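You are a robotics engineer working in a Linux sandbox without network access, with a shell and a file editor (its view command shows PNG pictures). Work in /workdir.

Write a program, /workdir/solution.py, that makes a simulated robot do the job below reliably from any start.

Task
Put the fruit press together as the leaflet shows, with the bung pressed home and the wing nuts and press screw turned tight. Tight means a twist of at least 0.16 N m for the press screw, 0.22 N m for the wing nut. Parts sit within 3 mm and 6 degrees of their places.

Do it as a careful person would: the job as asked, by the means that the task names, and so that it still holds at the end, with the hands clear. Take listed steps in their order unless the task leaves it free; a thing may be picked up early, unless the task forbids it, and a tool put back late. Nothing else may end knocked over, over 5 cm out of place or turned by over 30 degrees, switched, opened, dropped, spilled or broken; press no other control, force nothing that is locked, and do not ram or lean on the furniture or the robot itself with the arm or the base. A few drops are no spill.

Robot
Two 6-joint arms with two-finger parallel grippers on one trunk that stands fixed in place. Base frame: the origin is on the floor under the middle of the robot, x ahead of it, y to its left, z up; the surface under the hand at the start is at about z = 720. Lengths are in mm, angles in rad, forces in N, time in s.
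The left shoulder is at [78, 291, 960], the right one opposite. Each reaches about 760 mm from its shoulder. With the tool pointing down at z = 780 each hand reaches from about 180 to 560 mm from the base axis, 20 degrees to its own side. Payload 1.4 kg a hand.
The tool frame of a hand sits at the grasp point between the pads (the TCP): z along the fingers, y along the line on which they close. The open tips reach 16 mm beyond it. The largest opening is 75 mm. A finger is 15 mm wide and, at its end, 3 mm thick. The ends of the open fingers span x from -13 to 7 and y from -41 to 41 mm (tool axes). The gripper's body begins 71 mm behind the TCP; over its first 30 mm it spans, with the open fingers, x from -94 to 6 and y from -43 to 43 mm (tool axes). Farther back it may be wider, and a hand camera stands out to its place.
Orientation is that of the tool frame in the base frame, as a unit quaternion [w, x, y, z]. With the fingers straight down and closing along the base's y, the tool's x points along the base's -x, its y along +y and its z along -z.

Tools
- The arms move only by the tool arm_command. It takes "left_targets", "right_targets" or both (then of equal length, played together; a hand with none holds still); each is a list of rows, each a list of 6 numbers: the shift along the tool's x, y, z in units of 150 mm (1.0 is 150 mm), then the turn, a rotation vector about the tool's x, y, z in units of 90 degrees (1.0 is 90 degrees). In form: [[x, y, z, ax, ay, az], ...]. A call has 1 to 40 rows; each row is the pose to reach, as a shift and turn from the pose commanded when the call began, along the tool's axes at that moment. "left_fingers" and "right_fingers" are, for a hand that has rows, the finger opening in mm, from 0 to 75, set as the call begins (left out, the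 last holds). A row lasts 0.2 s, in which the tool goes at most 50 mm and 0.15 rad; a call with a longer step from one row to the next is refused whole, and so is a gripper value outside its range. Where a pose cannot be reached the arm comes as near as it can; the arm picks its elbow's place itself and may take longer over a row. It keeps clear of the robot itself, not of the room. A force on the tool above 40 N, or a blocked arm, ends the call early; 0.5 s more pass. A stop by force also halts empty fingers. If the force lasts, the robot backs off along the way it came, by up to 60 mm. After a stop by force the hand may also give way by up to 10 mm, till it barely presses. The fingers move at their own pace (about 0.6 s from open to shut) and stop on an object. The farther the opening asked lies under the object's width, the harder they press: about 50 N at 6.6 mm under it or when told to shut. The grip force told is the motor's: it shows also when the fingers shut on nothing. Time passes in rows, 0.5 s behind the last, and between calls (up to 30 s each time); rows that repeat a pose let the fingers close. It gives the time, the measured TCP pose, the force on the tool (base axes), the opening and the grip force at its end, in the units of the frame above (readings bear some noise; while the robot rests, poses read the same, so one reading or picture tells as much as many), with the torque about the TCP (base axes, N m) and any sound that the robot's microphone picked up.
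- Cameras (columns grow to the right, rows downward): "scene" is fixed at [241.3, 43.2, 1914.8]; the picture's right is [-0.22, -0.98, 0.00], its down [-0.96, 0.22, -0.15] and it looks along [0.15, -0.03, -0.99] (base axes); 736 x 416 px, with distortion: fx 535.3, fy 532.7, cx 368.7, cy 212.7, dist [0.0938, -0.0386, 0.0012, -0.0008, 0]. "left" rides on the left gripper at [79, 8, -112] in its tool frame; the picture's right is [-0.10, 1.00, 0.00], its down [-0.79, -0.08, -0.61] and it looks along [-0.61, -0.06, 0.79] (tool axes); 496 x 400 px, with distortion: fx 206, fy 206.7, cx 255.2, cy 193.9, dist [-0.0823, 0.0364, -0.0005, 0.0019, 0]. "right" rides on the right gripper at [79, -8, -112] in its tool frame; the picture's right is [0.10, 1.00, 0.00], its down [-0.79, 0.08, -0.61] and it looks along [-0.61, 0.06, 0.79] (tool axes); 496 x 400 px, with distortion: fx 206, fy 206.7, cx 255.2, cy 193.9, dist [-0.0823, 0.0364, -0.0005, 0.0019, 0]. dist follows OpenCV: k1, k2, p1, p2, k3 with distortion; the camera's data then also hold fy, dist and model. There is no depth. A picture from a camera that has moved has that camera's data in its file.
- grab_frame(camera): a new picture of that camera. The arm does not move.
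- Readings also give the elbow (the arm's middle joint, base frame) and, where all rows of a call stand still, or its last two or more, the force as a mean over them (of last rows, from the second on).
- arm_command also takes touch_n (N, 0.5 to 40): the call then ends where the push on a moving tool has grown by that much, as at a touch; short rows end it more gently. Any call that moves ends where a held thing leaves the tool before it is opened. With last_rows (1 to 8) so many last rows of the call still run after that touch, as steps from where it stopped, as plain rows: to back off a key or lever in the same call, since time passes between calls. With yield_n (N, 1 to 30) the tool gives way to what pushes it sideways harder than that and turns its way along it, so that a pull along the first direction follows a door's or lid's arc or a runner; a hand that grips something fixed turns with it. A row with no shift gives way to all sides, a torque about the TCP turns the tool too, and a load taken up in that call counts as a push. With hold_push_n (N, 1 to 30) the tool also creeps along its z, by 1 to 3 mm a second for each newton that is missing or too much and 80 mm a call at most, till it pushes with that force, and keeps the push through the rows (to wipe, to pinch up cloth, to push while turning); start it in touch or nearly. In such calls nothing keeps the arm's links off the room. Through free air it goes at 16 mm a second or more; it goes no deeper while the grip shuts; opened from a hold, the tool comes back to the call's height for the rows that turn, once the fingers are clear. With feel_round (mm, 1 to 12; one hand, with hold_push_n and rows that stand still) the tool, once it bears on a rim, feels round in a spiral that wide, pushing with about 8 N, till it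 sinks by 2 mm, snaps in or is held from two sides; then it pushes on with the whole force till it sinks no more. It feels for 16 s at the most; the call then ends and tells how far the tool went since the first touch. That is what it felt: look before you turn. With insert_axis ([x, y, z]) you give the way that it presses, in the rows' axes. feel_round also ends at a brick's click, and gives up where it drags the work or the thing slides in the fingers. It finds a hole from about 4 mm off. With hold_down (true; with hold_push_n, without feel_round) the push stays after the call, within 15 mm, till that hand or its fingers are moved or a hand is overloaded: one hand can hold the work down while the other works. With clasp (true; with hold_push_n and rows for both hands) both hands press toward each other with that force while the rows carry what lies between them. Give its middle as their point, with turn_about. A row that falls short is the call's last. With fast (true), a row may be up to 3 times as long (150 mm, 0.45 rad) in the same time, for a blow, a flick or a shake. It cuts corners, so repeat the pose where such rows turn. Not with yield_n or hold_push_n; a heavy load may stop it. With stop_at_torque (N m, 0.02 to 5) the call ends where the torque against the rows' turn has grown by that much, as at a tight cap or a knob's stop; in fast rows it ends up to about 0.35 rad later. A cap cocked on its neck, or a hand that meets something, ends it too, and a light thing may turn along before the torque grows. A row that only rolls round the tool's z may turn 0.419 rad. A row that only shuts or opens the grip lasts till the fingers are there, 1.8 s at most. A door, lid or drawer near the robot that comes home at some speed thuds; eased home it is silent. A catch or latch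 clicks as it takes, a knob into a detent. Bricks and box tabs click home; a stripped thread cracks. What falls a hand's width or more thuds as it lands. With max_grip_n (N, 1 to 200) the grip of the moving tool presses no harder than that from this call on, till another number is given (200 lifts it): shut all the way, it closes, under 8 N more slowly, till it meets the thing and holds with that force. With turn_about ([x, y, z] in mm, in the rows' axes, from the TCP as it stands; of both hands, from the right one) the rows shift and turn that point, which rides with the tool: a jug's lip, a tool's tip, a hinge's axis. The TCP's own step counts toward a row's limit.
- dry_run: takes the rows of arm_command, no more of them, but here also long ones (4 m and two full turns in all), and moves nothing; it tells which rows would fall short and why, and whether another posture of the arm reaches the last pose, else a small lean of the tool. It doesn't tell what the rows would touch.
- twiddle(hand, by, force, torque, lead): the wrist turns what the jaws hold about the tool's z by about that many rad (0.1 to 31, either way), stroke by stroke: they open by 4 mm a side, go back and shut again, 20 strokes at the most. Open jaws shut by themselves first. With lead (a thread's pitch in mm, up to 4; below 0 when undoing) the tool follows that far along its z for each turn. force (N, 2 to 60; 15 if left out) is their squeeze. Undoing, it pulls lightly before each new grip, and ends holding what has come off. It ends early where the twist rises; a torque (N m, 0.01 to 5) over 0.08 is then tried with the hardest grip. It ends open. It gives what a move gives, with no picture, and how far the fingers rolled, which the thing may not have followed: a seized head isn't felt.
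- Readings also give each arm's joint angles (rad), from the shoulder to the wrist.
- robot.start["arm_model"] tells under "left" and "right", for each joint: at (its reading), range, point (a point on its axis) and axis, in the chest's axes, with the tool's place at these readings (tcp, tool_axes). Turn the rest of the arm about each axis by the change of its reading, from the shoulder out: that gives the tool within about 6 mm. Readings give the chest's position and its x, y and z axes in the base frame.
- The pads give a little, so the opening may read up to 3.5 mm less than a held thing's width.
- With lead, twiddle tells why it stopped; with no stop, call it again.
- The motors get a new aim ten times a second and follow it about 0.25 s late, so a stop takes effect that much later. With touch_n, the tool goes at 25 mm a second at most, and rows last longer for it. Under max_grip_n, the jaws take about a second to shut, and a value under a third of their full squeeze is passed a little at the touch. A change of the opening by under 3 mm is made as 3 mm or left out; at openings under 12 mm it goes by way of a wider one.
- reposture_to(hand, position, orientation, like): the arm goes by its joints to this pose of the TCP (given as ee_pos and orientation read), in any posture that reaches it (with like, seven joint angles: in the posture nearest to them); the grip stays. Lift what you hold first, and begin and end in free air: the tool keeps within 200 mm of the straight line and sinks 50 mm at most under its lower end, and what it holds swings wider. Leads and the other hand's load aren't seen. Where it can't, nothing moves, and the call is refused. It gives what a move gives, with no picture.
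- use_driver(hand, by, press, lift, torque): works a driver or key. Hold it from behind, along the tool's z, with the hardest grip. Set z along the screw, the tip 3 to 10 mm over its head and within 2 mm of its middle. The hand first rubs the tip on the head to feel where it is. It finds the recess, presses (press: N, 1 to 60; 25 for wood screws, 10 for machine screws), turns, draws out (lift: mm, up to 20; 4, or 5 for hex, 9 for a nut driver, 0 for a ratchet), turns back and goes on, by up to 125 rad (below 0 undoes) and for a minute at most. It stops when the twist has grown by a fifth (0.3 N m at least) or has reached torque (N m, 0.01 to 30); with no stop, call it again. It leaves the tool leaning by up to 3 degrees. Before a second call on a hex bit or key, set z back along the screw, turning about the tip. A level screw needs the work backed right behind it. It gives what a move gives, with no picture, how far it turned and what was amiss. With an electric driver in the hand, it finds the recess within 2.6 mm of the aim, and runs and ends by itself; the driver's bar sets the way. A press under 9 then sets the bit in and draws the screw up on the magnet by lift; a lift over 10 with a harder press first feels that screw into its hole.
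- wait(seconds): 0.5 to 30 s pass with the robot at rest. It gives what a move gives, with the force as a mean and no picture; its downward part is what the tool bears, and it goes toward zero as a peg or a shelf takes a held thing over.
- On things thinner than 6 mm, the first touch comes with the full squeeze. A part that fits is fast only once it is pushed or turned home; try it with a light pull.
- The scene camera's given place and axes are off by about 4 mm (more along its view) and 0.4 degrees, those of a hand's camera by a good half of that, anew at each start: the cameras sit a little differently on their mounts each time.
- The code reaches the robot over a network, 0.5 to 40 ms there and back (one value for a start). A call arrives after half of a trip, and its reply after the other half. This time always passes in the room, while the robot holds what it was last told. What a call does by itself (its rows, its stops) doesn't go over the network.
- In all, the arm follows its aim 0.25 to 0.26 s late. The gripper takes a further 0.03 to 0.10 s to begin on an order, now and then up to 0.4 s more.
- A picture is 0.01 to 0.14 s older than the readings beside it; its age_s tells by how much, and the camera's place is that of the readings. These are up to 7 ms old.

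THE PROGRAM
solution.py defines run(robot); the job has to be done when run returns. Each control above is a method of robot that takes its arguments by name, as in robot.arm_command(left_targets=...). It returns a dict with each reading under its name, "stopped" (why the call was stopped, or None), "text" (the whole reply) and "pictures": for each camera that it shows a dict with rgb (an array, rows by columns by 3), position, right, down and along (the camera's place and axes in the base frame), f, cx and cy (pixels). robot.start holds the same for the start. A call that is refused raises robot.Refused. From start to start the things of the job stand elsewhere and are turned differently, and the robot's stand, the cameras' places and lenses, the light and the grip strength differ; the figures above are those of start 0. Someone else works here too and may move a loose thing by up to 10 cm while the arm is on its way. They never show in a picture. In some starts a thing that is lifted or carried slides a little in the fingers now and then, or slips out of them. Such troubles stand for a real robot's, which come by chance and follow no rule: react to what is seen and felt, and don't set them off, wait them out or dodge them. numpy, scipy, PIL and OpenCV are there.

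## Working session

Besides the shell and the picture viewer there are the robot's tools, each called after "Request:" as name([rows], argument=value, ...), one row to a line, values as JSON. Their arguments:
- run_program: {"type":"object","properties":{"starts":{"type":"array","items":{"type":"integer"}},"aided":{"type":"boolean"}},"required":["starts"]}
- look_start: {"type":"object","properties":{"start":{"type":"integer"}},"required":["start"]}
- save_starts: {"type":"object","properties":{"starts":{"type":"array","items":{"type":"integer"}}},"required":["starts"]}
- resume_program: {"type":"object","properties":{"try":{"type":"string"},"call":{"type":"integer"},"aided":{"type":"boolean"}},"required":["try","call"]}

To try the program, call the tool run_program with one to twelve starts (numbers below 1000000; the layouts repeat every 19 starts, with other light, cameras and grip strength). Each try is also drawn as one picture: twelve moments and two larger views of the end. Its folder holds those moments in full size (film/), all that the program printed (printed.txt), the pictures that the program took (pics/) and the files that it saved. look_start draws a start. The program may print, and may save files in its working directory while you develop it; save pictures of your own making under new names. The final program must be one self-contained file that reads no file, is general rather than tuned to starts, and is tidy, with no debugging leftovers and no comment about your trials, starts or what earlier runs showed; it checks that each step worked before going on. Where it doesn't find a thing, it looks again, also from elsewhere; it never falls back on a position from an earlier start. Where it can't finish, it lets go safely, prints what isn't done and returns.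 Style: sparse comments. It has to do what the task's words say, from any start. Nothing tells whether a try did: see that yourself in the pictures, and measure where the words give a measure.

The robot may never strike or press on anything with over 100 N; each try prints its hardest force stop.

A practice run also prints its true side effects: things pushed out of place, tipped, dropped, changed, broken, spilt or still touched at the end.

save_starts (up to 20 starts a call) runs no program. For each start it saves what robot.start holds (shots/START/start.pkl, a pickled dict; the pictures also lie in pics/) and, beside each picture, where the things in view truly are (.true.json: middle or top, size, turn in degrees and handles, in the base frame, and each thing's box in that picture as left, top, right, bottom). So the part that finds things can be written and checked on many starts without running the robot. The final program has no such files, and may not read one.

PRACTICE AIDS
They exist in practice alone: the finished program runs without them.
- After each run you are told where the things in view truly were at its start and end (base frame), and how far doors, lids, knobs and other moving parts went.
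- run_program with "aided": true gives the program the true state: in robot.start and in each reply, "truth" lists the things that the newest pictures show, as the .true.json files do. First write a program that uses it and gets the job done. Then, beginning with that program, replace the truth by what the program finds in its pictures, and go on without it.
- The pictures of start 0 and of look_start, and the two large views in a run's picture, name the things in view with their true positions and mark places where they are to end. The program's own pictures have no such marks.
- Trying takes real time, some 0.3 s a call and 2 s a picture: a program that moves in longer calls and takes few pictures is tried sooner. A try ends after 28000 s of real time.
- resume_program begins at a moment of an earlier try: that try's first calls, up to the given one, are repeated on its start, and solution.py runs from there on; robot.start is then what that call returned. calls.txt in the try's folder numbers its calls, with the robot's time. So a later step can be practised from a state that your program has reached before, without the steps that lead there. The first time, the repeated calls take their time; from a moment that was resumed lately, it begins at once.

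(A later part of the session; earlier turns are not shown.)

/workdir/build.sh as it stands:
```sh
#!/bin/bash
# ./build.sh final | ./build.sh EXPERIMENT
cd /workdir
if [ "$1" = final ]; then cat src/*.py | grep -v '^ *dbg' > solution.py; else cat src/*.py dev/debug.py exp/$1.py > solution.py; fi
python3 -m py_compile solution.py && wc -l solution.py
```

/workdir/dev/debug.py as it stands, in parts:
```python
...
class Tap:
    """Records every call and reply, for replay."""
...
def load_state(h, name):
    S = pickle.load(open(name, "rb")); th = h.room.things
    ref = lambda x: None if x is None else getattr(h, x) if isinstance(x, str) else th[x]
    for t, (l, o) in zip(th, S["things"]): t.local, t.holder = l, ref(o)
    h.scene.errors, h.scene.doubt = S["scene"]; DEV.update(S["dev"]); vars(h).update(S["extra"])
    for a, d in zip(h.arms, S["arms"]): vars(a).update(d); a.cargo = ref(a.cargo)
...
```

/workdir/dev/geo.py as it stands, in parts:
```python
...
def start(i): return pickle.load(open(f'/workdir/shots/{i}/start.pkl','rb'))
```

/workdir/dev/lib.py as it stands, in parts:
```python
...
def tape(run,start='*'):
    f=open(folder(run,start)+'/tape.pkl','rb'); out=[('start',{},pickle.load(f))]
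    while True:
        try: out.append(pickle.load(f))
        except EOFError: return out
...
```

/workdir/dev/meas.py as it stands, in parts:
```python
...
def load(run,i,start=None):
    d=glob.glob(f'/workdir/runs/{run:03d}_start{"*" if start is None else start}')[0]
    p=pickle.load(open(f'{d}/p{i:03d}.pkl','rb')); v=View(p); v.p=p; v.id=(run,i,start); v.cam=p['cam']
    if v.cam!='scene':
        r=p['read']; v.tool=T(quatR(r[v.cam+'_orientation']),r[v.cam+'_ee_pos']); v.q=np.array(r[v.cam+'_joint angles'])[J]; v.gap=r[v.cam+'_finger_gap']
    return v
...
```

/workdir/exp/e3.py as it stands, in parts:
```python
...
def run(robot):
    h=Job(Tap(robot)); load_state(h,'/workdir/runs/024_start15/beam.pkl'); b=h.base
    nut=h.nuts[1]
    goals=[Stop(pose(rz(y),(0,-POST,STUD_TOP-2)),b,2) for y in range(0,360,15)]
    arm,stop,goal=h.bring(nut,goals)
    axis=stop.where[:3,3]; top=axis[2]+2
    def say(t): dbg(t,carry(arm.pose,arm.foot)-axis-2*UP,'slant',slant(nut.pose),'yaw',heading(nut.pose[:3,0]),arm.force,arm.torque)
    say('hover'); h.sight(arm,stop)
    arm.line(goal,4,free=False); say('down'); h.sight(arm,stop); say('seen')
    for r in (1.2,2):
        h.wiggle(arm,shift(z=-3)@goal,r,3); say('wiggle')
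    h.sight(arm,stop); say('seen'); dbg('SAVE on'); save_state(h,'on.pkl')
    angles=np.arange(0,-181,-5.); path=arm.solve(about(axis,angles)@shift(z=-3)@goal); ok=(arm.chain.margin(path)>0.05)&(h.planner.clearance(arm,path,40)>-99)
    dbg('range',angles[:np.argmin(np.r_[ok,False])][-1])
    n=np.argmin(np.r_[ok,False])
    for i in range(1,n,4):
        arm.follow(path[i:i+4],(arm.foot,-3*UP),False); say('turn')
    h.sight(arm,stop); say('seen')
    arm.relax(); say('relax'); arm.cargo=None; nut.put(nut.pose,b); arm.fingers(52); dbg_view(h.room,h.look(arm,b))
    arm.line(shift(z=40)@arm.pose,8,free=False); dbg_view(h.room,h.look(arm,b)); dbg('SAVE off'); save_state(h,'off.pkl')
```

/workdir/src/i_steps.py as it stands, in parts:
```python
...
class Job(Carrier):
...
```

```bash
cd /workdir; cat src/e_vision.py; cat dev/lib.py dev/ov.py dev/ed.py
```

```text
# ---------------------------------------------------------------- pictures

# Brightness, red to green and green to blue, as logarithms against the table: middle and spread.
COLOURS = {
    "steel": ((0.55, -0.145, -0.15), (0.5, 0.06, 0.06)),
    "brown": ((-0.7, 0.22, 0.2), (0.4, 0.09, 0.14)),
    "wood": ((-0.1, 0.17, 0.34), (0.5, 0.08, 0.11)),
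    "red": ((-0.4, 0.8, 0.0), (0.9, 0.35, 0.2)),
    "black": ((-0.7, -0.11, -0.12), (0.45, 0.07, 0.07)),
    "brass": ((0.2, 0.06, 0.55), (0.9, 0.09, 0.22)),
    "cream": ((0.85, -0.12, -0.02), (0.35, 0.06, 0.07)),
}
WORK_AREA = (240.0, 770.0, -470.0, 620.0)


def around(point, half):
    return point[0] - half, point[0] + half, point[1] - half, point[1] + half


class View:
    def __init__(self, picture, mount, q, balls):
        self.mount, self.q, self.balls, self.correction = mount, q, balls, mount.correction
        self.pose = self.camera(mount.errors)
        self.focal = np.array([picture["f"], picture.get("fy", picture["f"])])
        self.centre = np.array([picture["cx"], picture["cy"]], float)
        self.dist = np.array(picture.get("dist", np.zeros(5)), float)
        self.rgb = cv2.GaussianBlur(picture["rgb"].astype(np.float32), (0, 0), 0.6)
        self.root = np.sqrt(self.rgb + 10)
        self.size = np.array(self.rgb.shape[1::-1])
        self.maps = {}

    def camera(self, errors):
        return self.correction @ self.mount.camera(self.q, errors)

    @property
    def eye(self):
        return self.pose[:3, 3]

    def project(self, points):
        local = (points - self.eye) @ self.pose[:3, :3]
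        depth = np.maximum(local[..., 2], 1e-3)
        x, y = (np.clip(local[..., i] / depth, -2, 2) for i in (0, 1))
        k1, k2, p1, p2, k3 = self.dist
        r = x * x + y * y
        g = np.maximum(1 + r * (k1 + r * (k2 + r * k3)), 0.7) + 2 * (p1 * y + p2 * x)
        return np.stack([x * g + p2 * r, y * g + p1 * r], -1) * self.focal + self.centre

    def inside(self, uv):
        return ((uv > 3) & (uv < self.size - 4)).all(-1)

    def open_to(self, points):
        """Which points are in the picture and not behind an arm."""
        clear = self.inside(self.project(points))
        balls = carry(self.pose, self.balls[:, :3]) - self.eye
        clear[clear] = ~pierced(points[clear] - self.eye, balls, self.balls[:, 3]).any(1)
        return clear

    def sample(self, image, uv, method=cv2.INTER_LINEAR):
        uv = uv.astype(np.float32)
        return np.concatenate([cv2.remap(image, uv[i:i + 30000], None, method) for i in range(0, len(uv), 30000)])

    def pixel_size(self, point):
        return np.linalg.norm(point - self.eye) / self.focal[0]

    def colour(self, name):
        """How much each pixel looks like the colour, 0 to 1."""
        if "tone" not in self.maps:
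            logs = np.log(self.rgb + 8)
            table = at_height(grid(np.arange(290, 660, 15), np.arange(-400, 500, 15)), TABLE)
            table = table[self.open_to(table)]
            logs -= np.median(self.sample(logs, self.project(table)[None])[0] if len(table) > 30 else logs, 0 if len(table) > 30 else (0, 1))
            self.maps["tone"] = logs @ np.float32([[1 / 3, 1, 0], [1 / 3, -1, 1], [1 / 3, 0, -1]])
        if name not in self.maps:
            middle, width = np.float32(COLOURS[name])
            self.maps[name] = np.exp(-0.25 * (((self.maps["tone"] - middle) / width) ** 2).sum(2) ** 1.5)
        return self.maps[name]

    def grain(self, blur):
        """The direction of the edge at each pixel, as a vector at twice its angle."""
        if blur not in self.maps:
            gx, gy = (cv2.Sobel(self.root, -1, i, 1 - i) / 8 for i in (1, 0))
            tensor = np.dstack([(gx * gx - gy * gy).sum(2), 2 * (gx * gy).sum(2), (gx * gx + gy * gy).sum(2)])
            tensor /= tensor[..., 2:] + 0.12
            self.maps[blur] = cv2.GaussianBlur(tensor[..., :2], (0, 0), blur)
        return self.maps[blur]

    def normals(self, points, tangents):
        along = unit(self.project(points + 0.5 * tangents) - self.project(points))
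        return along[..., ::-1] * [-1, 1]

    def support(self, points, normals, blur):
        """Summed agreement of the picture with each set of edge points."""
        grain = self.sample(self.grain(blur), self.project(points).reshape(-1, points.shape[-2], 2))
        nx, ny = np.moveaxis(normals, -1, 0)
        grain = grain.reshape(points.shape[:-1] + (2,))
        return (grain[..., 0] * (nx * nx - ny * ny) + grain[..., 1] * 2 * nx * ny).sum(-1)

    def match(self, uv, normals, reach):
        """How far along its normal the nearest clear edge lies from each point, and how clear it is."""
        steps = np.arange(-reach - 1.5, reach + 1.51, 0.5)
        lines = uv[:, None] + normals[:, None] * steps[:, None]
        along = normals[:, None, ::-1] * [1, -1]
        profile = sum(self.sample(self.root, lines + k * along, cv2.INTER_CUBIC) for k in (-1, 0, 1)) / 3
        slope = np.linalg.norm(profile[:, 2:] - profile[:, :-2], axis=2)
        peak = (slope[:, 1:-1] >= slope[:, 2:]) & (slope[:, 1:-1] > slope[:, :-2])
        merit = peak * np.minimum(slope[:, 1:-1], 1.5) * np.exp(-(steps[2:-2] / reach) ** 2)
        i, j = np.arange(len(uv)), merit.argmax(1) + 1
        a, b, c = slope[i, j - 1], slope[i, j], slope[i, j + 1]
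        fine = np.clip(0.25 * (a - c) / np.minimum(a - 2 * b + c, -1e-6), -0.5, 0.5)
        return steps[j + 1] + fine, peak.any(1) * np.clip((b - 0.15) / 0.5, 0, 1)


class Room:
    """What stands where, and the fitting of that to pictures."""

    def __init__(self, arms):
        self.arms, self.things = arms, []

    def add(self, part, local=None, holder=None):
        self.things.append(Thing(part, local, holder))
        return self.things[-1]

    def known(self):
        return [thing for thing in self.things if thing.found]

    def hidden(self, eye, points, things):
        hidden = np.zeros(len(points), bool)
        if things:
            poses = np.array([thing.pose for thing in things])
            middles = carry(poses, [[thing.part.middle] for thing in things])[:, 0]
            near = pierced(points - eye, middles - eye, np.array([thing.part.size for thing in things]))
            for thing, M, rays in zip(things, inv(poses), near.T):
                rays = rays & ~hidden
                if rays.any():
                    hidden[rays] = thing.part.hides(carry(M, eye), carry(M, points[rays]))
        return hidden

    def covered(self, view, points, things=None):
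        covered = ~view.open_to(points)
        covered[~covered] = self.hidden(view.eye, points[~covered], self.known() if things is None else things)
        return covered

    def outline(self, view, things):
        """The edge points of things that the view shows, their directions and whose they are."""
        points, tangents, owners = [np.zeros((0, 3))], [np.zeros((0, 3))], [np.zeros(0, int)]
        for k, thing in enumerate(things):
            M = thing.pose
            p, t = thing.part.edges(carry(inv(M), view.eye))
            points.append(carry(M, p))
            tangents.append(t @ M[:3, :3].T)
            owners.append(np.full(len(p), k))
        points, tangents, owners = np.vstack(points), np.vstack(tangents), np.concatenate(owners)
        shown = ~self.covered(view, points) & (np.abs((unit(points - view.eye) * tangents).sum(1)) < 0.985)
        return points[shown], tangents[shown], owners[shown]

    def family(self, thing):
        return [other for other in self.known() if other.rides(thing)]

    def agreement(self, views, *things):
        """How well the views bear the things out, 0 to 1, and how many edge points they show of them."""
        hits, count = 0.0, 0
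        for view in views:
            points, tangents, _ = self.outline(view, things)
            if len(points):
                normals = view.normals(points, tangents)
                gap, weight = view.match(view.project(points), normals, 1.5)
                grain = view.sample(view.grain(0.5), view.project(points)[None])[0]
                lined_up = (grain * np.c_[normals[:, 0] ** 2 - normals[:, 1] ** 2, 2 * normals.prod(1)]).sum(1)
                hits += ((weight > 0.05) * (lined_up > 0.5 * np.linalg.norm(grain, axis=1)) * np.exp(-(gap / 0.9) ** 4)).sum()
                count += len(points)
        return hits / (count + 3), count

    def hues(self, views, thing, spots, screens):
        """For each spot of the thing that the screens leave in sight, how much it has the thing's colour."""
        values, spots = [], carry(thing.pose, spots)
        for view in views if len(spots) else []:
            shown = spots[~self.covered(view, spots, screens)]
            if len(shown):
                values += list(view.sample(view.colour(thing.part.colour), view.project(shown)[None])[0])
        return np.array(values)

    def tint(self, views, thing):
        values = self.hues(views, thing, thing.part.spots, [other for other in self.known() if other is not thing])
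        return values.sum() / (len(values) + 1)

    def shade(self, views, point):
        """How bright a small spot is against the surface round it, as a logarithm."""
        probes, ratios = point + at_height(np.r_[ngon(2, 4), ngon(10, 8)], 0), [0.0]
        for view in views:
            if view.open_to(probes).all():
                light = np.log(view.sample(view.rgb, view.project(probes)[None])[0].mean(1) + 8)
                ratios.append(light[:4].mean() - np.median(light[4:]))
        return np.mean(ratios)

    def adjust(self, views, movers, marks=(), reaches=(3, 2, 1.5), learn=False):
        """Fits the movers (thing: spread) to the views. With marks, things that stay, it fits the cameras too."""
        things = [t for t in self.known() if t in marks or any(t.rides(mover) for mover in movers)]
        cameras = learn or bool(marks)
        mounts = list(dict.fromkeys(view.mount for view in views)) if cameras else []
        bases = {**movers, **{m: np.linalg.cholesky(m.doubt) for m in mounts},
                 **{view: view.mount.jitter for view in views if cameras}}
        ends = np.cumsum([basis.shape[1] for basis in bases.values()])
        slot = {key: slice(end - basis.shape[1], end) for (key, basis), end in zip(bases.items(), ends)}
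        x, first = np.zeros(ends[-1]), {thing: thing.pose for thing in movers}
        links = {view: np.zeros((6, len(x))) for view in views}
        given = {view: view.camera(view.mount.errors) for view in views}
        for view in views if cameras else []:
            probes = [view.camera(view.mount.errors + 0.01 * d) for d in bases[view.mount].T]
            links[view][:, slot[view.mount]] = 100 * displacement(given[view], np.array(probes)).T
            links[view][:, slot[view]] = bases[view]
        if cameras:
            stack = np.vstack([links[view] / np.repeat([1, 0.003], 3)[:, None] for view in views])
            moved = np.concatenate([displacement(given[view], view.pose) / np.repeat([1, 0.003], 3) for view in views])
            x = np.linalg.solve(stack.T @ stack + 1e-3 * np.eye(len(x)), stack.T @ moved)

        def apply():
            for thing, basis in movers.items():
                thing.put(displaced(first[thing], basis @ x[slot[thing]]), thing.holder)
            for view in views if cameras else []:
                errors = view.mount.errors + bases[view.mount] @ x[slot[view.mount]]
                view.pose = displaced(view.camera(errors), bases[view] @ x[slot[view]])

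        information = np.eye(len(x))
        for reach in reaches:
            found = {}
            for view in views:
                points, tangents, owners = self.outline(view, things)
                if len(points):
                    uv, normals = view.project(points), view.normals(points, tangents)
                    gap, weight = view.match(uv, normals, reach)
                    local = inv(np.array([t.pose for t in things]))[owners] @ np.c_[points, np.ones(len(uv))][..., None]
                    found[view] = local, owners, uv + normals * gap[:, None], normals, weight
            for _ in range(2):
                information, pull = np.eye(len(x)), -x
                poses = np.array([thing.pose for thing in things])
                for view, (local, owners, target, normals, weight) in found.items():
                    points = (poses[owners] @ local)[:, :3, 0]
                    uv = view.project(points)
                    gap = ((target - uv) * normals).sum(1)
                    rate = np.stack([((view.project(points + d) - uv) * normals).sum(1) for d in 0.1 * np.eye(3)], 1) * 10
                    J = -np.c_[rate, np.cross(points - view.eye, rate)] @ links[view]
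                    for thing, basis in movers.items():
                        own = np.array([t.rides(thing) for t in things])[owners]
                        J[own, slot[thing]] = np.c_[rate, np.cross(points - thing.pose[:3, 3], rate)][own] @ basis
                    w = weight / (1 + (gap / (0.3 * reach)) ** 2) ** 2 / 0.6 ** 2
                    information = information + J.T @ (J * w[:, None])
                    pull = pull + J.T @ (w * gap)
                x = x + np.linalg.solve(information, pull)
                apply()
        doubt = np.linalg.inv(information)
        for mount in mounts if learn else []:
            mount.errors = mount.errors + bases[mount] @ x[slot[mount]]
            mount.doubt = bases[mount] @ doubt[slot[mount], slot[mount]] @ bases[mount].T

    def swivel(self, view, things, limit):
        """Turns the view's camera, by up to limit degrees, to where it best shows the things."""
        for half, step, blur in ((limit, 0.9, 2.5), (1.0, 0.33, 1.0)):
            points, tangents, _ = self.outline(view, things)
            if len(points) < 30:
                return
            thin = len(points) // 160 + 1
            points, tangents = points[::thin], tangents[::thin]
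            spins = turn(np.radians(grid(span(half, step), span(half, step), span(half, 2 * step))) @ view.pose[:3, :3].T)
            scores = view.support((points - view.eye) @ spins + view.eye, view.normals(points, tangents), blur)
            view.pose = pose(spins[scores.argmax()] @ view.pose[:3, :3], view.eye)

    def choose(self, views, thing, poses, blur):
        """Puts the thing at the one of these poses that the views bear out best."""
        moves, scores = poses @ inv(thing.pose), np.zeros(len(poses))
        for view in views:
            points, tangents, _ = self.outline(view, self.family(thing))
            if len(points) > 5:
                thin = len(points) // 100 + 1
                for i in range(0, len(poses), 1500):
                    M = moves[i:i + 1500]
                    moved = carry(M, points[::thin])
                    normals = view.normals(moved, tangents[::thin] @ np.swapaxes(M[:, :3, :3], 1, 2))
                    scores[i:i + 1500] += view.support(moved, normals, blur)
        if scores.any():
            thing.put(poses[scores.argmax()], thing.holder)
< truncated lines 283-285 >
...hat show the place most closely."""
        probes = point + np.r_[at_height(ngon(0.6 * size, 6), 0), [12 * UP]]
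        merits = [(~self.covered(view, probes)).mean() ** 2 / view.pixel_size(point) for view in views]
        return [views[i] for i in np.argsort(merits)[::-1][:n] if merits[i] > 0]

    def vacant(self, view):
        """The pixels that show none of the known things."""
        mask = np.ones(view.rgb.shape[:2], np.uint8)
        for thing in self.known():
            for solid in thing.part.solids:
                corners = carry(thing.pose, solid)
                if ((corners - view.eye) @ view.pose[:3, 2]).min() > 20:
                    cv2.fillConvexPoly(mask, cv2.convexHull(np.int32(view.project(corners).round())), 0)
        return np.float32(cv2.erode(mask, np.ones((3, 3))))

    def hints(self, views, thing, area, level):
        """Places in the area where the colours suggest the thing, best first, each with a way to lie."""
        x0, x1, y0, y1 = area
        step = 1.5 if thing.part.size < 30 else 3.0
        xs, ys = np.arange(x0, x1, step), np.arange(y0, y1, step)
        places, hints = grid(xs, ys), []
        masks = [self.vacant(view) if level == TABLE else np.ones_like(view.rgb[..., 0]) for view in views]
        for rest, period, face in thing.part.rests:
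            points = at_height(places, level + face)
            coarse = points.reshape(len(xs), len(ys), 3)[2::4, 2::4]
            total, weights = 0.0, 5e-2
            for view, mask in zip(views, masks):
                shown = np.float32(view.open_to(coarse.reshape(-1, 3))).reshape(coarse.shape[:2])
                if shown.any():
                    uv = view.project(points).reshape(len(xs), len(ys), 2)
                    weight = cv2.resize(shown, uv.shape[1::-1]) * view.sample(mask, uv) / view.pixel_size(points.mean(0))
                    total, weights = total + weight * view.sample(view.colour(thing.part.colour), uv), weights + weight
            if np.ndim(total) == 0:
                break
            plan, best = np.float32(total / weights), np.zeros((len(xs), len(ys)), np.float32)
            half = int(thing.part.size / step) + 8
            for yaw in np.arange(0, period or 1, 15):
                mask = np.zeros((2 * half + 1,) * 2, np.uint8)
                for solid in thing.part.solids:
                    corners = carry(pose(rz(yaw)) @ rest, solid)[:, 1::-1] / step + half
                    cv2.fillConvexPoly(mask, cv2.convexHull(np.int32(corners.round())), 1)
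                ring = cv2.dilate(mask, np.ones((11, 11))) - cv2.dilate(mask, np.ones((3, 3)))
                best = np.maximum(best, cv2.filter2D(plan, -1, np.float32(mask / mask.sum() - 0.8 * ring / ring.sum())))
            peaks = np.flatnonzero((best == cv2.dilate(best, np.ones((13, 13)))) & (best > 0.06))
            hints += [(best.flat[i], places[i], rest, period) for i in peaks]
        return [hint[1:] for hint in sorted(hints, key=lambda hint: -hint[0])]

    def try_at(self, views, thing, place, rest, period, level, half):
        """Tries all turns and small shifts of the thing about a place, and leaves it at the best."""
        pixel = min(view.pixel_size(np.r_[place, level]) for view in views)
        step = max(1.5 * pixel, half / 5)
        shifts = at_height(grid(span(half, step), span(half, step)), 0)
        turns = span(15, min(15, np.degrees(1.5 * step / thing.part.size))) if period else np.zeros(1)
        best = (-np.inf,)
        for yaw in np.arange(0, period or 1, 30):
            thing.put(pose(rz(yaw), (*place, level)) @ rest)
            centre, scores, count = np.r_[place, level], 0.0, 15
            for view in views:
                points, tangents, _ = self.outline(view, self.family(thing))
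                if len(points):
                    thin = len(points) // 120 + 1
                    spun = (points[::thin] - centre) @ np.swapaxes(rz(turns), 1, 2) + centre
                    normals = view.normals(spun, tangents[::thin] @ np.swapaxes(rz(turns), 1, 2))
                    scores = scores + view.support(spun[:, None] + shifts[:, None], normals[:, None], 1.0)
                    count += spun.shape[1]
            if count > 15 and scores.max() / count > best[0]:
                i, j = np.unravel_index(scores.argmax(), scores.shape)
                best = scores.max() / count, pose(rz(yaw + turns[i]), centre + shifts[j]) @ rest
        if len(best) > 1:
            thing.put(best[1])

    def merit(self, views, thing):
        fit, count = self.agreement(views, thing)
        return fit * min(1.0, 0.5 + self.tint(views, thing) / 0.4) * min(1.0, count / 50 if len(views) > 1 else count / 25)

    def absent(self, view, thing):
        """Whether the view plainly shows the thing's place without it."""
        others = [other for other in self.known() if not other.rides(thing)]
        shown = ~self.covered(view, carry(thing.pose, thing.part.spots), others)
        return shown.mean() > 0.5 and self.tint([view], thing) < 0.08 and self.agreement([view], thing)[0] < 0.2

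    def refine(self, views, thing, reaches=(3, 2, 1.5)):
        """Fits a thing that rests on something level, also in the turns that look alike, and tells how well it fits."""
        self.adjust(views, {thing: spread(4, 4, 0.4, az=8)}, reaches=reaches)
        first, centre, results = thing.pose, pose(p=thing.middle), []
        for yaw in [0] + thing.part.alike:
            if yaw:
                thing.put(centre @ pose(rz(yaw)) @ inv(centre) @ first, thing.holder)
                self.adjust(views, {thing: spread(4, 4, 0.4, az=8)}, reaches=reaches)
            fit, count = self.agreement(views, thing)
            signs = self.hues(views, thing, thing.part.telltale, self.known()) - 0.3
            results.append(((fit - 0.3) * count + 8 * signs.sum() + 2 * (not yaw), thing.local))
        dbg("  alike", np.array([result[0] for result in results])) if thing.part.alike else None
        thing.local = max(results, key=lambda result: result[0])[1]
        return self.merit(views, thing)

    def search(self, views, thing, area=WORK_AREA, level=TABLE, least=0.42, shun=()):
        """Looks for the thing, unless it is borne out best where it is. If it isn't found, it keeps no place."""
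        best, known = (least, None), thing.pose if thing.found else None
        thing.local = thing.holder = None
        taken = self.known()
        hints = [hint for hint in self.hints(views, thing, area, level)
                 if self.room_at(np.r_[hint[0], level + 5], taken) > 0
                 and all(np.linalg.norm(hint[0] - place[:2]) > 15 for place in shun)]
        for hint in [None] * (known is not None) + hints[:5]:
            thing.local = None
            near = self.best_views(views, np.r_[hint[0] if hint else known[:2, 3], level + 15], thing.part.size)
            if not near:
                continue
            if hint:
                self.try_at(near, thing, *hint, level, 6 + thing.part.size / 8)
            else:
                thing.put(known)
            merit = self.refine(near, thing)
            dbg("  try", thing, merit)
            if merit > best[0] and self.room_at(carry(thing.pose, thing.part.spots), taken) > -1.5:
                best = merit, thing.pose
            if best[0] > 0.62:
                break
        thing.local = best[1]
        return thing.found

    def room_at(self, points, things):
        points = np.atleast_2d(points)
        return self.clearance(np.c_[points, np.zeros(len(points))], things, floor=False)

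    def clearance(self, balls, things, cap=40.0, floor=True):
        """The least distance of each set of balls from the things and the table."""
        flat = balls.reshape(-1, 4)
        gaps = np.minimum(flat[:, 2] - flat[:, 3] - TABLE, cap) if floor else np.full(len(flat), cap)
        for thing in things:
            reach = thing.part.size + cap + flat[:, 3]
            near = np.flatnonzero(((flat[:, :3] - thing.middle) ** 2).sum(1) < reach ** 2)
            for frame, (hx, hy, hz, corner, wall) in thing.part.bulk if len(near) else []:
                x, y, z = (np.abs(carry(inv(thing.pose @ frame), flat[near, :3])) - [hx - corner, hy - corner, hz]).T
                side = np.hypot(np.maximum(x, 0), np.maximum(y, 0)) + np.minimum(np.maximum(x, y), 0) - corner
                side = np.maximum(side, -side - wall)
                gap = np.hypot(np.maximum(side, 0), np.maximum(z, 0)) + np.minimum(np.maximum(side, z), 0)
                gaps[near] = np.minimum(gaps[near], gap - flat[near, 3])
        return gaps.reshape(balls.shape[:-1]).min(-1)
import sys,glob,pickle,os,time
os.environ['OMP_NUM_THREADS']=os.environ['OPENBLAS_NUM_THREADS']='1'
for f in sorted(glob.glob('/workdir/src/*.py'))+['/workdir/dev/debug.py']: exec(compile(open(f).read(),f,'exec'))
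DEV['dir']='/workdir/tmp'
def sheet(ims,cols,name='a'):
    h=max(i.shape[0] for i in ims); w=max(i.shape[1] for i in ims)
    ims=[np.pad(i,((0,h-i.shape[0]),(0,w-i.shape[1]),(0,0))) for i in ims]
    while len(ims)%cols: ims.append(ims[0]*0)
    cv2.imwrite(f'/workdir/tmp/{name}.png',np.vstack([np.hstack(ims[i:i+cols]) for i in range(0,len(ims),cols)]))
class End(BaseException): pass
def folder(run,start='*'): return glob.glob(f'/workdir/runs/{int(run):03d}_start{start}')[0]
class Replay:
    class Refused(Exception): pass
    def __init__(s,run,start='*',until=1e9):
        s.f=open(folder(run,start)+'/tape.pkl','rb'); s.start=pickle.load(s.f); s.until=until; DEV.update(n=0,calls=0,t=0.)
    def __getattr__(s,name):
        def call(**k):
            if DEV['calls']>=s.until: raise End('until')
            try: n,_,r=pickle.load(s.f)
            except EOFError: raise End('tape out')
            if n!=name: raise End(f'diverged at {DEV["calls"]}: {name} for {n}')
            DEV['calls']+=1; DEV['n']+=name=='grab_frame'; DEV['t']=r.get('time',DEV['t']); return r
        return call
def tape(run,start='*'):
    f=open(folder(run,start)+'/tape.pkl','rb'); out=[('start',{},pickle.load(f))]
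    while True:
        try: out.append(pickle.load(f))
        except EOFError: return out
def plot(curves,w=260,h=260,dots=True,title=''):
    im=np.full((h,w,3),255,np.uint8); A=np.vstack([np.c_[x,y] for x,y in curves]); lo,hi=A.min(0),A.max(0); hi=hi+1e-6
    f=lambda x,y: np.int32((np.c_[x,y]-lo)/(hi-lo)*[w-20,-(h-34)]+[10,h-16])
    if lo[1]<0<hi[1]: cv2.polylines(im,[f([lo[0],hi[0]],[0,0])],False,(200,200,200))
    for (x,y),c in zip(curves,itertools.cycle([(200,0,0),(0,0,220),(0,150,0),(0,150,200),(150,0,150),(0,0,0)])):
        if dots!='only': cv2.polylines(im,[f(x,y)],False,c,1,cv2.LINE_AA)
        if dots:
            for p in f(x,y): cv2.circle(im,tuple(p),1,c,-1)
    cv2.putText(im,'%s y %.2f..%.2f'%(title,lo[1],hi[1]),(2,12),0,.4,(0,0,0)); cv2.putText(im,'x %.2f..%.2f'%(lo[0],hi[0]),(2,h-3),0,.4,(0,0,0)); return im
import io,contextlib,types
def replay(run,st,until=1e9,hook=None):
    """Runs the run's own solution.py on its tape; returns its module namespace with ['H']."""
    G={}; exec(compile(open(folder(run,st)+'/solution.py').read(),'sol','exec'),G)
    R=Replay(run,st,until); G['DEV']=DEV; DEV['log']=io.StringIO(); G['Tap']=lambda r:r; G['save_state']=lambda h,*a:G.update(H=h)
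    G['dbg_view']=lambda room,v,text='': hook and hook(G,room,v)
    try: G['run'](R)
    except End as e: print('replay end:',e)
    DEV['log']=None; return G
def job(run,st,name=None):
    h=Job(Replay(run,st))
    if name: load_state(h,name if '/' in name else folder(run,st)+'/'+name+'.pkl')
    return h
def snaps(run,st):
    """Yields (n, job, view) with the state as it was at each dbg_view."""
    f=f'/workdir/tmp/v{run}_{st}.pkl'
    if not os.path.exists(f): os.system(f'cd /workdir/dev; python3 snaps.py {run} {st} >/dev/null')
    h=job(run,st); th=h.room.things; ref=lambda x: None if x is None else getattr(h,x) if isinstance(x,str) else th[x]
    for s in pickle.load(open(f,'rb')):
        for t,(l,o) in zip(th,s['things']): t.local,t.holder=l,ref(o)
        for a,d in zip(h.arms,s['arms']): vars(a).update(d); a.cargo=ref(a.cargo)
        v=View.__new__(View); vars(v).update(s['view']); v.mount=getattr(h,s['side']); v.maps={}; v.rgb=s['rgb'].astype(np.float32); v.root=np.sqrt(v.rgb+10); v.n=s['n']
        yield s['n'],h,v
RUNS={s:r for r,ss in ((22,(0,1,3,4,5,6)),(23,(7,8,9,10,11,13)),(24,(14,15,16,17,18)),(21,(2,12))) for s in ss}
def assemble(h):
    b=h.base; h.strainer.put(b.pose@shift(z=FLOOR),b); h.cage.put(b.pose@pose(rz(90),(0,0,FLOOR)),b)
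    for s,slot in zip(h.staves,SLOTS): s.put(h.cage.pose@slot,h.cage)
    h.ram.put(b.pose@shift(z=FLOOR+20),b); h.beam.put(b.pose@pose(rz(90),(0,0,SHOULDER)),b); h.bung.put(b.pose@shift(DRAIN,0,FLOOR-7.2),b)
def topview(h,x=(250,780),y=(-480,330),sc=.55,text='',extra=()):
    im=np.full((int((x[1]-x[0])*sc),int((y[1]-y[0])*sc),3),235,np.uint8)
    f=lambda P: np.int32(np.c_[(y[1]-P[:,1])*sc,(x[1]-P[:,0])*sc]*8)
    col=dict(steel=(170,170,170),cream=(255,60,60),brown=(60,90,130),wood=(90,170,220),red=(40,40,200),brass=(0,160,0),black=(0,0,0))
    S=[(carry(t.pose,s),t) for t in h.room.known() for s in t.part.solids]
    for P,t in sorted(S,key=lambda a:a[0][:,2].max()+1000*(a[1].part.size<30)):
        c=col[t.part.colour] if t is not h.leaflet else (200,220,220)
        if t is h.base and P[:,2].max()<TABLE+18: c=(120,120,200)
        if t is h.base and P[:,2].max()>TABLE+36: c=(70,70,70)
        if t is h.base and 18<P[:,2].max()-TABLE<27: cv2.polylines(im,[cv2.convexHull(f(P))],True,c,1,cv2.LINE_AA,3); continue
        cv2.fillConvexPoly(im,cv2.convexHull(f(P)),c,cv2.LINE_AA,3)
    for P,c in extra: cv2.polylines(im,[f(np.array(P))],False,c,1,cv2.LINE_AA,3)
    cv2.putText(im,str(text),(3,16),0,.6,(0,0,0),2); return im
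import sys,cv2,glob,numpy as np
# ov.py RUN START cols scale n1 n2 ...  (optional crop via env C=x0,y0,x1,y1 in picture px)
import os
d=glob.glob('/workdir/runs/%03d_start%s*'%(int(sys.argv[1]),sys.argv[2]))[0]; cols=int(sys.argv[3]); sc=float(sys.argv[4]); ims=[]
for n in sys.argv[5:]:
    a=cv2.imread(d+'/o%03d.jpg'%int(n))
    if os.environ.get('C'): x0,y0,x1,y1=[3*int(v) for v in os.environ['C'].split(',')]; a=a[y0:y1,x0:x1].copy(); cv2.putText(a,n,(3,30),0,1,(0,255,255),2)
    ims.append(cv2.resize(a,None,fx=sc/3,fy=sc/3,interpolation=cv2.INTER_AREA))
h=max(i.shape[0] for i in ims); w=max(i.shape[1] for i in ims); ims=[np.pad(i,((0,h-i.shape[0]),(0,w-i.shape[1]),(0,0))) for i in ims]
while len(ims)%cols: ims.append(ims[0]*0)
cv2.imwrite('/workdir/tmp/a.png',np.vstack([np.hstack(ims[i:i+cols]) for i in range(0,len(ims),cols)]))
def sub(f,a,b,n=1):
    s=open('/workdir/src/'+f).read(); assert s.count(a)>=1,(f,a); open('/workdir/src/'+f,'w').write(s.replace(a,b,n))
def swap(f,start,end,new):
    s=open('/workdir/src/'+f).read(); a=s.index(start); b=s.index(end,a+1) if end else len(s); open('/workdir/src/'+f,'w').write(s[:a]+new+s[b:])
```

```bash
cd /workdir; cat >> dev/debug.py <<'EOF'
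def resume(robot, origin, state=None):
    """origin: folder of the try that began at the start; state: pickle path."""
    t = Tap(robot)
    if "arm_model" not in t.start or "pictures" not in t.start or len(t.start["pictures"]) < 3:
        t.start = pickle.load(open('/workdir/runs/%s/tape.pkl' % origin, 'rb'))
        t.f.seek(0); t.f.truncate(); pickle.dump(t.start, t.f)
    h = Job(t); load_state(h, '/workdir/runs/' + state); return h
EOF
sed -i "s#h=Job(Tap(robot)); load_state(h,'/workdir/runs/024_start15/beam.pkl')#h=resume(robot,'024_start15','024_start15/beam.pkl')#" exp/e3.py; ./build.sh e3; tail -3 runs/024_start15/calls.txt; cat exp/e2.py
```

```text
2050 solution.py
143 227.2 s arm_command
144 227.2 s grab_frame
145 228.7 s arm_command

def run(robot):
    h=Job(Tap(robot)); h.survey(); save_state(h,'survey.pkl')
    for step in (h.fit_strainer,h.fit_cage,h.fit_ram,h.fit_beam):
        try: h.attempt(step); dbg('SAVE',step.__name__); save_state(h,step.__name__[4:]+'.pkl')
        except Failed as e: print(step.__name__,e); break
```

Request:
resume_program(try="024_start15", call=145)

```text
start 15: the program crashed; ended at 272 s after 28 calls; force stops 0; side effects: cider nut is still touched; picture: runs/026_start15/film.png
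truly, at the start (base frame, mm): strainer disc middle [362.0, 477.0, 730.0], turned -93.0 degrees; basket cage middle [527.0, 370.0, 756.0], turned -107.0 degrees; stave middle [496.0, -82.0, 773.0], turned 0.0 degrees; stave middle [496.0, -124.0, 773.0], turned 0.0 degrees; stave middle [496.0, -166.0, 773.0], turned 0.0 degrees; stave middle [496.0, -208.0, 773.0], turned 0.0 degrees; stave middle [540.0, -82.0, 773.0], turned 0.0 degrees; stave middle [540.0, -124.0, 773.0], turned 0.0 degrees; stave middle [540.0, -166.0, 773.0], turned 0.0 degrees; stave middle [540.0, -208.0, 773.0], turned 0.0 degrees; stave middle [584.0, -82.0, 773.0], turned 0.0 degrees; stave middle [584.0, -124.0, 773.0], turned 0.0 degrees; stave middle [584.0, -166.0, 773.0], turned 0.0 degrees; stave middle [584.0, -208.0, 773.0], turned 0.0 degrees; press ram middle [339.0, 316.0, 764.0], turned -107.0 degrees; cross beam middle [349.0, 46.0, 733.0], turned -83.0 degrees
truly, at the end (base frame, mm): basket cage middle [495.0, 111.0, 782.0], turned 90.0 degrees; stave middle [496.0, -82.0, 773.0], turned 0.0 degrees; stave middle [496.0, -124.0, 773.0], turned 0.0 degrees; stave middle [496.0, -166.0, 773.0], turned 0.0 degrees; stave middle [496.0, -208.0, 773.0], turned 0.0 degrees; stave middle [540.0, -82.0, 773.0], turned 0.0 degrees; stave middle [540.0, -124.0, 773.0], turned 0.0 degrees; stave middle [540.0, -166.0, 773.0], turned 0.0 degrees; stave middle [540.0, -208.0, 773.0], turned 0.0 degrees; stave middle [584.0, -82.0, 773.0], turned 0.0 degrees; stave middle [584.0, -124.0, 773.0], turned 0.0 degrees; stave middle [584.0, -166.0, 773.0], turned 0.0 degrees; stave middle [584.0, -208.0, 773.0], turned 0.0 degrees; press ram middle [496.0, 111.0, 810.0], turned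 -105.0 degrees; cross beam middle [495.0, 109.0, 887.0], turned -90.0 degrees; wing nut middle [495.0, 10.0, 908.0], turned -177.0 degrees
Traceback (most recent call last):
  File "solution.py", line 2047, in run
    arm.follow(path[i:i+4],(arm.foot,-3*UP),False); say('turn')
    ~~~~~~~~~~^^^^^^^^^^^^^^^^^^^^^^^^^^^^^^^^^^^^
  File "solution.py", line 734, in follow
    self.send(aims, **options)
    ~~~~~~~~~^^^^^^^^^^^^^^^^^
  File "solution.py", line 700, in send
    raise Failed("the arm was stopped")
<run_path>.Failed: the arm was stopped
```

```bash
cd /workdir; cut -c1-200 runs/026_start15/log.txt; ls runs/026_start15
```

```text
145/41 229 plan wing nut 2.76 carries 1 right tilts (hd 19 tilt 30) (hd -75 tilt -60) width 40 to [494.7 0.1 901.8 yaw -165.2 slant 0.0]
148/42 236   camera [ 0.01 -2.21  0.48] [-0.03 -0.11  0.01] 401.18 401.10 wing nut[343.3 -337.2 728.8 yaw -70.2 slant 90.0]
148/42 236   spot wing nut[343.3 -337.2 728.8 yaw -70.2 slant 90.0] 0.59 85 0.23
150/43 238   camera [ 1.77 -1.01 -0.61] [-0.05 -0.06  0.16] 295.98 296.37 wing nut[345.0 -336.2 728.8 yaw -71.7 slant 90.0]
150/43 238   spot wing nut[345.0 -336.2 728.8 yaw -71.7 slant 90.0] 0.69 85 0.53
155/43 244   at grasp [ 1.82 -0.08  1.93]
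156/43 246   gap 38.90 40
158/43 253   weigh wing nut 0.54 short [ 0.09 -1.13  1.68 -1.18 -0.26  0.41] sag [ 0.27 -0.52  0.23 -0.03 -0.14  0.2 ]
159/44 253   camera [ 1.02 -0.75 -3.37] [-0.39  0.15  0.05] 185.38 254.07 {}
159/44 253   in hand [ 0.78 -0.17 -0.18 -0.3   1.88  0.47] 0.64 0.67 70
161/45 255   camera [ 1.67 -0.47 -2.73] [-0.44  0.23  0.12] 224.16 223.32 {}
161/45 255   in hand [ 0.35  0.02 -0.65  0.16  0.43  0.02] 0.60 0.61 71
161/45 255   off [-3.67  1.04 -7.66]
162/45 256   weigh wing nut 0.19 short [ 0.25 -0.76  0.95 -0.69  0.15  0.17] sag [ 0.32 -0.66  0.68 -0.52 -0.12  0.46]
165/45 260   settled [0.41 1.02 0.9 ]
165/45 260 hover [-0.41 -1.02  7.1 ] slant 0.42 yaw -164.99 [-2.89 -0.03 -0.88] [-0.05 -0.01  0.  ]
166/46 260   camera [ 0.85 -0.86 -3.6 ] [-0.47  0.34  0.1 ] 237.24 238.71 {}
166/46 260   in hand [ 0.39  0.1  -0.68 -0.12  0.29  0.02] 0.64 0.64 69
167/46 261 down [ 0.67 -0.35  1.33] slant 0.44 yaw -165.46 [ 0.1 -0.8  1.2] [0.03 0.04 0.  ]
168/47 261   camera [ 1.16 -0.89 -3.36] [-0.51  0.34  0.12] 235.56 235.56 {}
168/47 261   in hand [ 0.51  0.02 -0.71  0.02 -0.12  0.01] 0.70 0.68 70
168/47 261 seen [ 1.13 -0.71  2.37] slant 0.30 yaw -165.43 [ 0.1 -0.8  1.2] [0.03 0.04 0.  ]
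169/47 266 wiggle [ 0.93 -1.2  -4.22] slant 0.30 yaw -165.42 [2.2 0.7 2.7] [ 0.05 -0.02  0.04]
170/47 270 wiggle [ 0.96 -1.12 -4.54] slant 0.27 yaw -165.30 [ 4.  -1.2  2.5] [-0.07  0.    0.1 ]
171/48 270   camera [ 0.98 -0.71 -2.81] [-0.33  0.38  0.19] 244.07 245.82 {}
171/48 270   in hand [ 0.13 -0.23 -0.5   0.09  2.22 -0.35] 0.62 0.61 71
171/48 270 seen [ 0.53 -0.62 -3.25] slant 2.44 yaw -164.97 [ 4.  -1.2  2.5] [-0.07  0.    0.1 ]
171/48 270 SAVE on
171/48 270 range -10.00
172/48 271 STOPPED None ['row 3 (row 3: joint 6 at its end (1 is at the shoulder); short by 2.0 mm and 0.052 rad)']
calls.txt
film
film.png
log.txt
o042.jpg
o043.jpg
o044.jpg
o045.jpg
o046.jpg
o047.jpg
o048.jpg
on.pkl
pics
printed.txt
solution.py
tape.pkl
```

```bash
cd /workdir; C=130,120,370,330 python3 dev/ov.py 26 15 3 2 43 44 45 46 47 48
```

```text
(no output)
```

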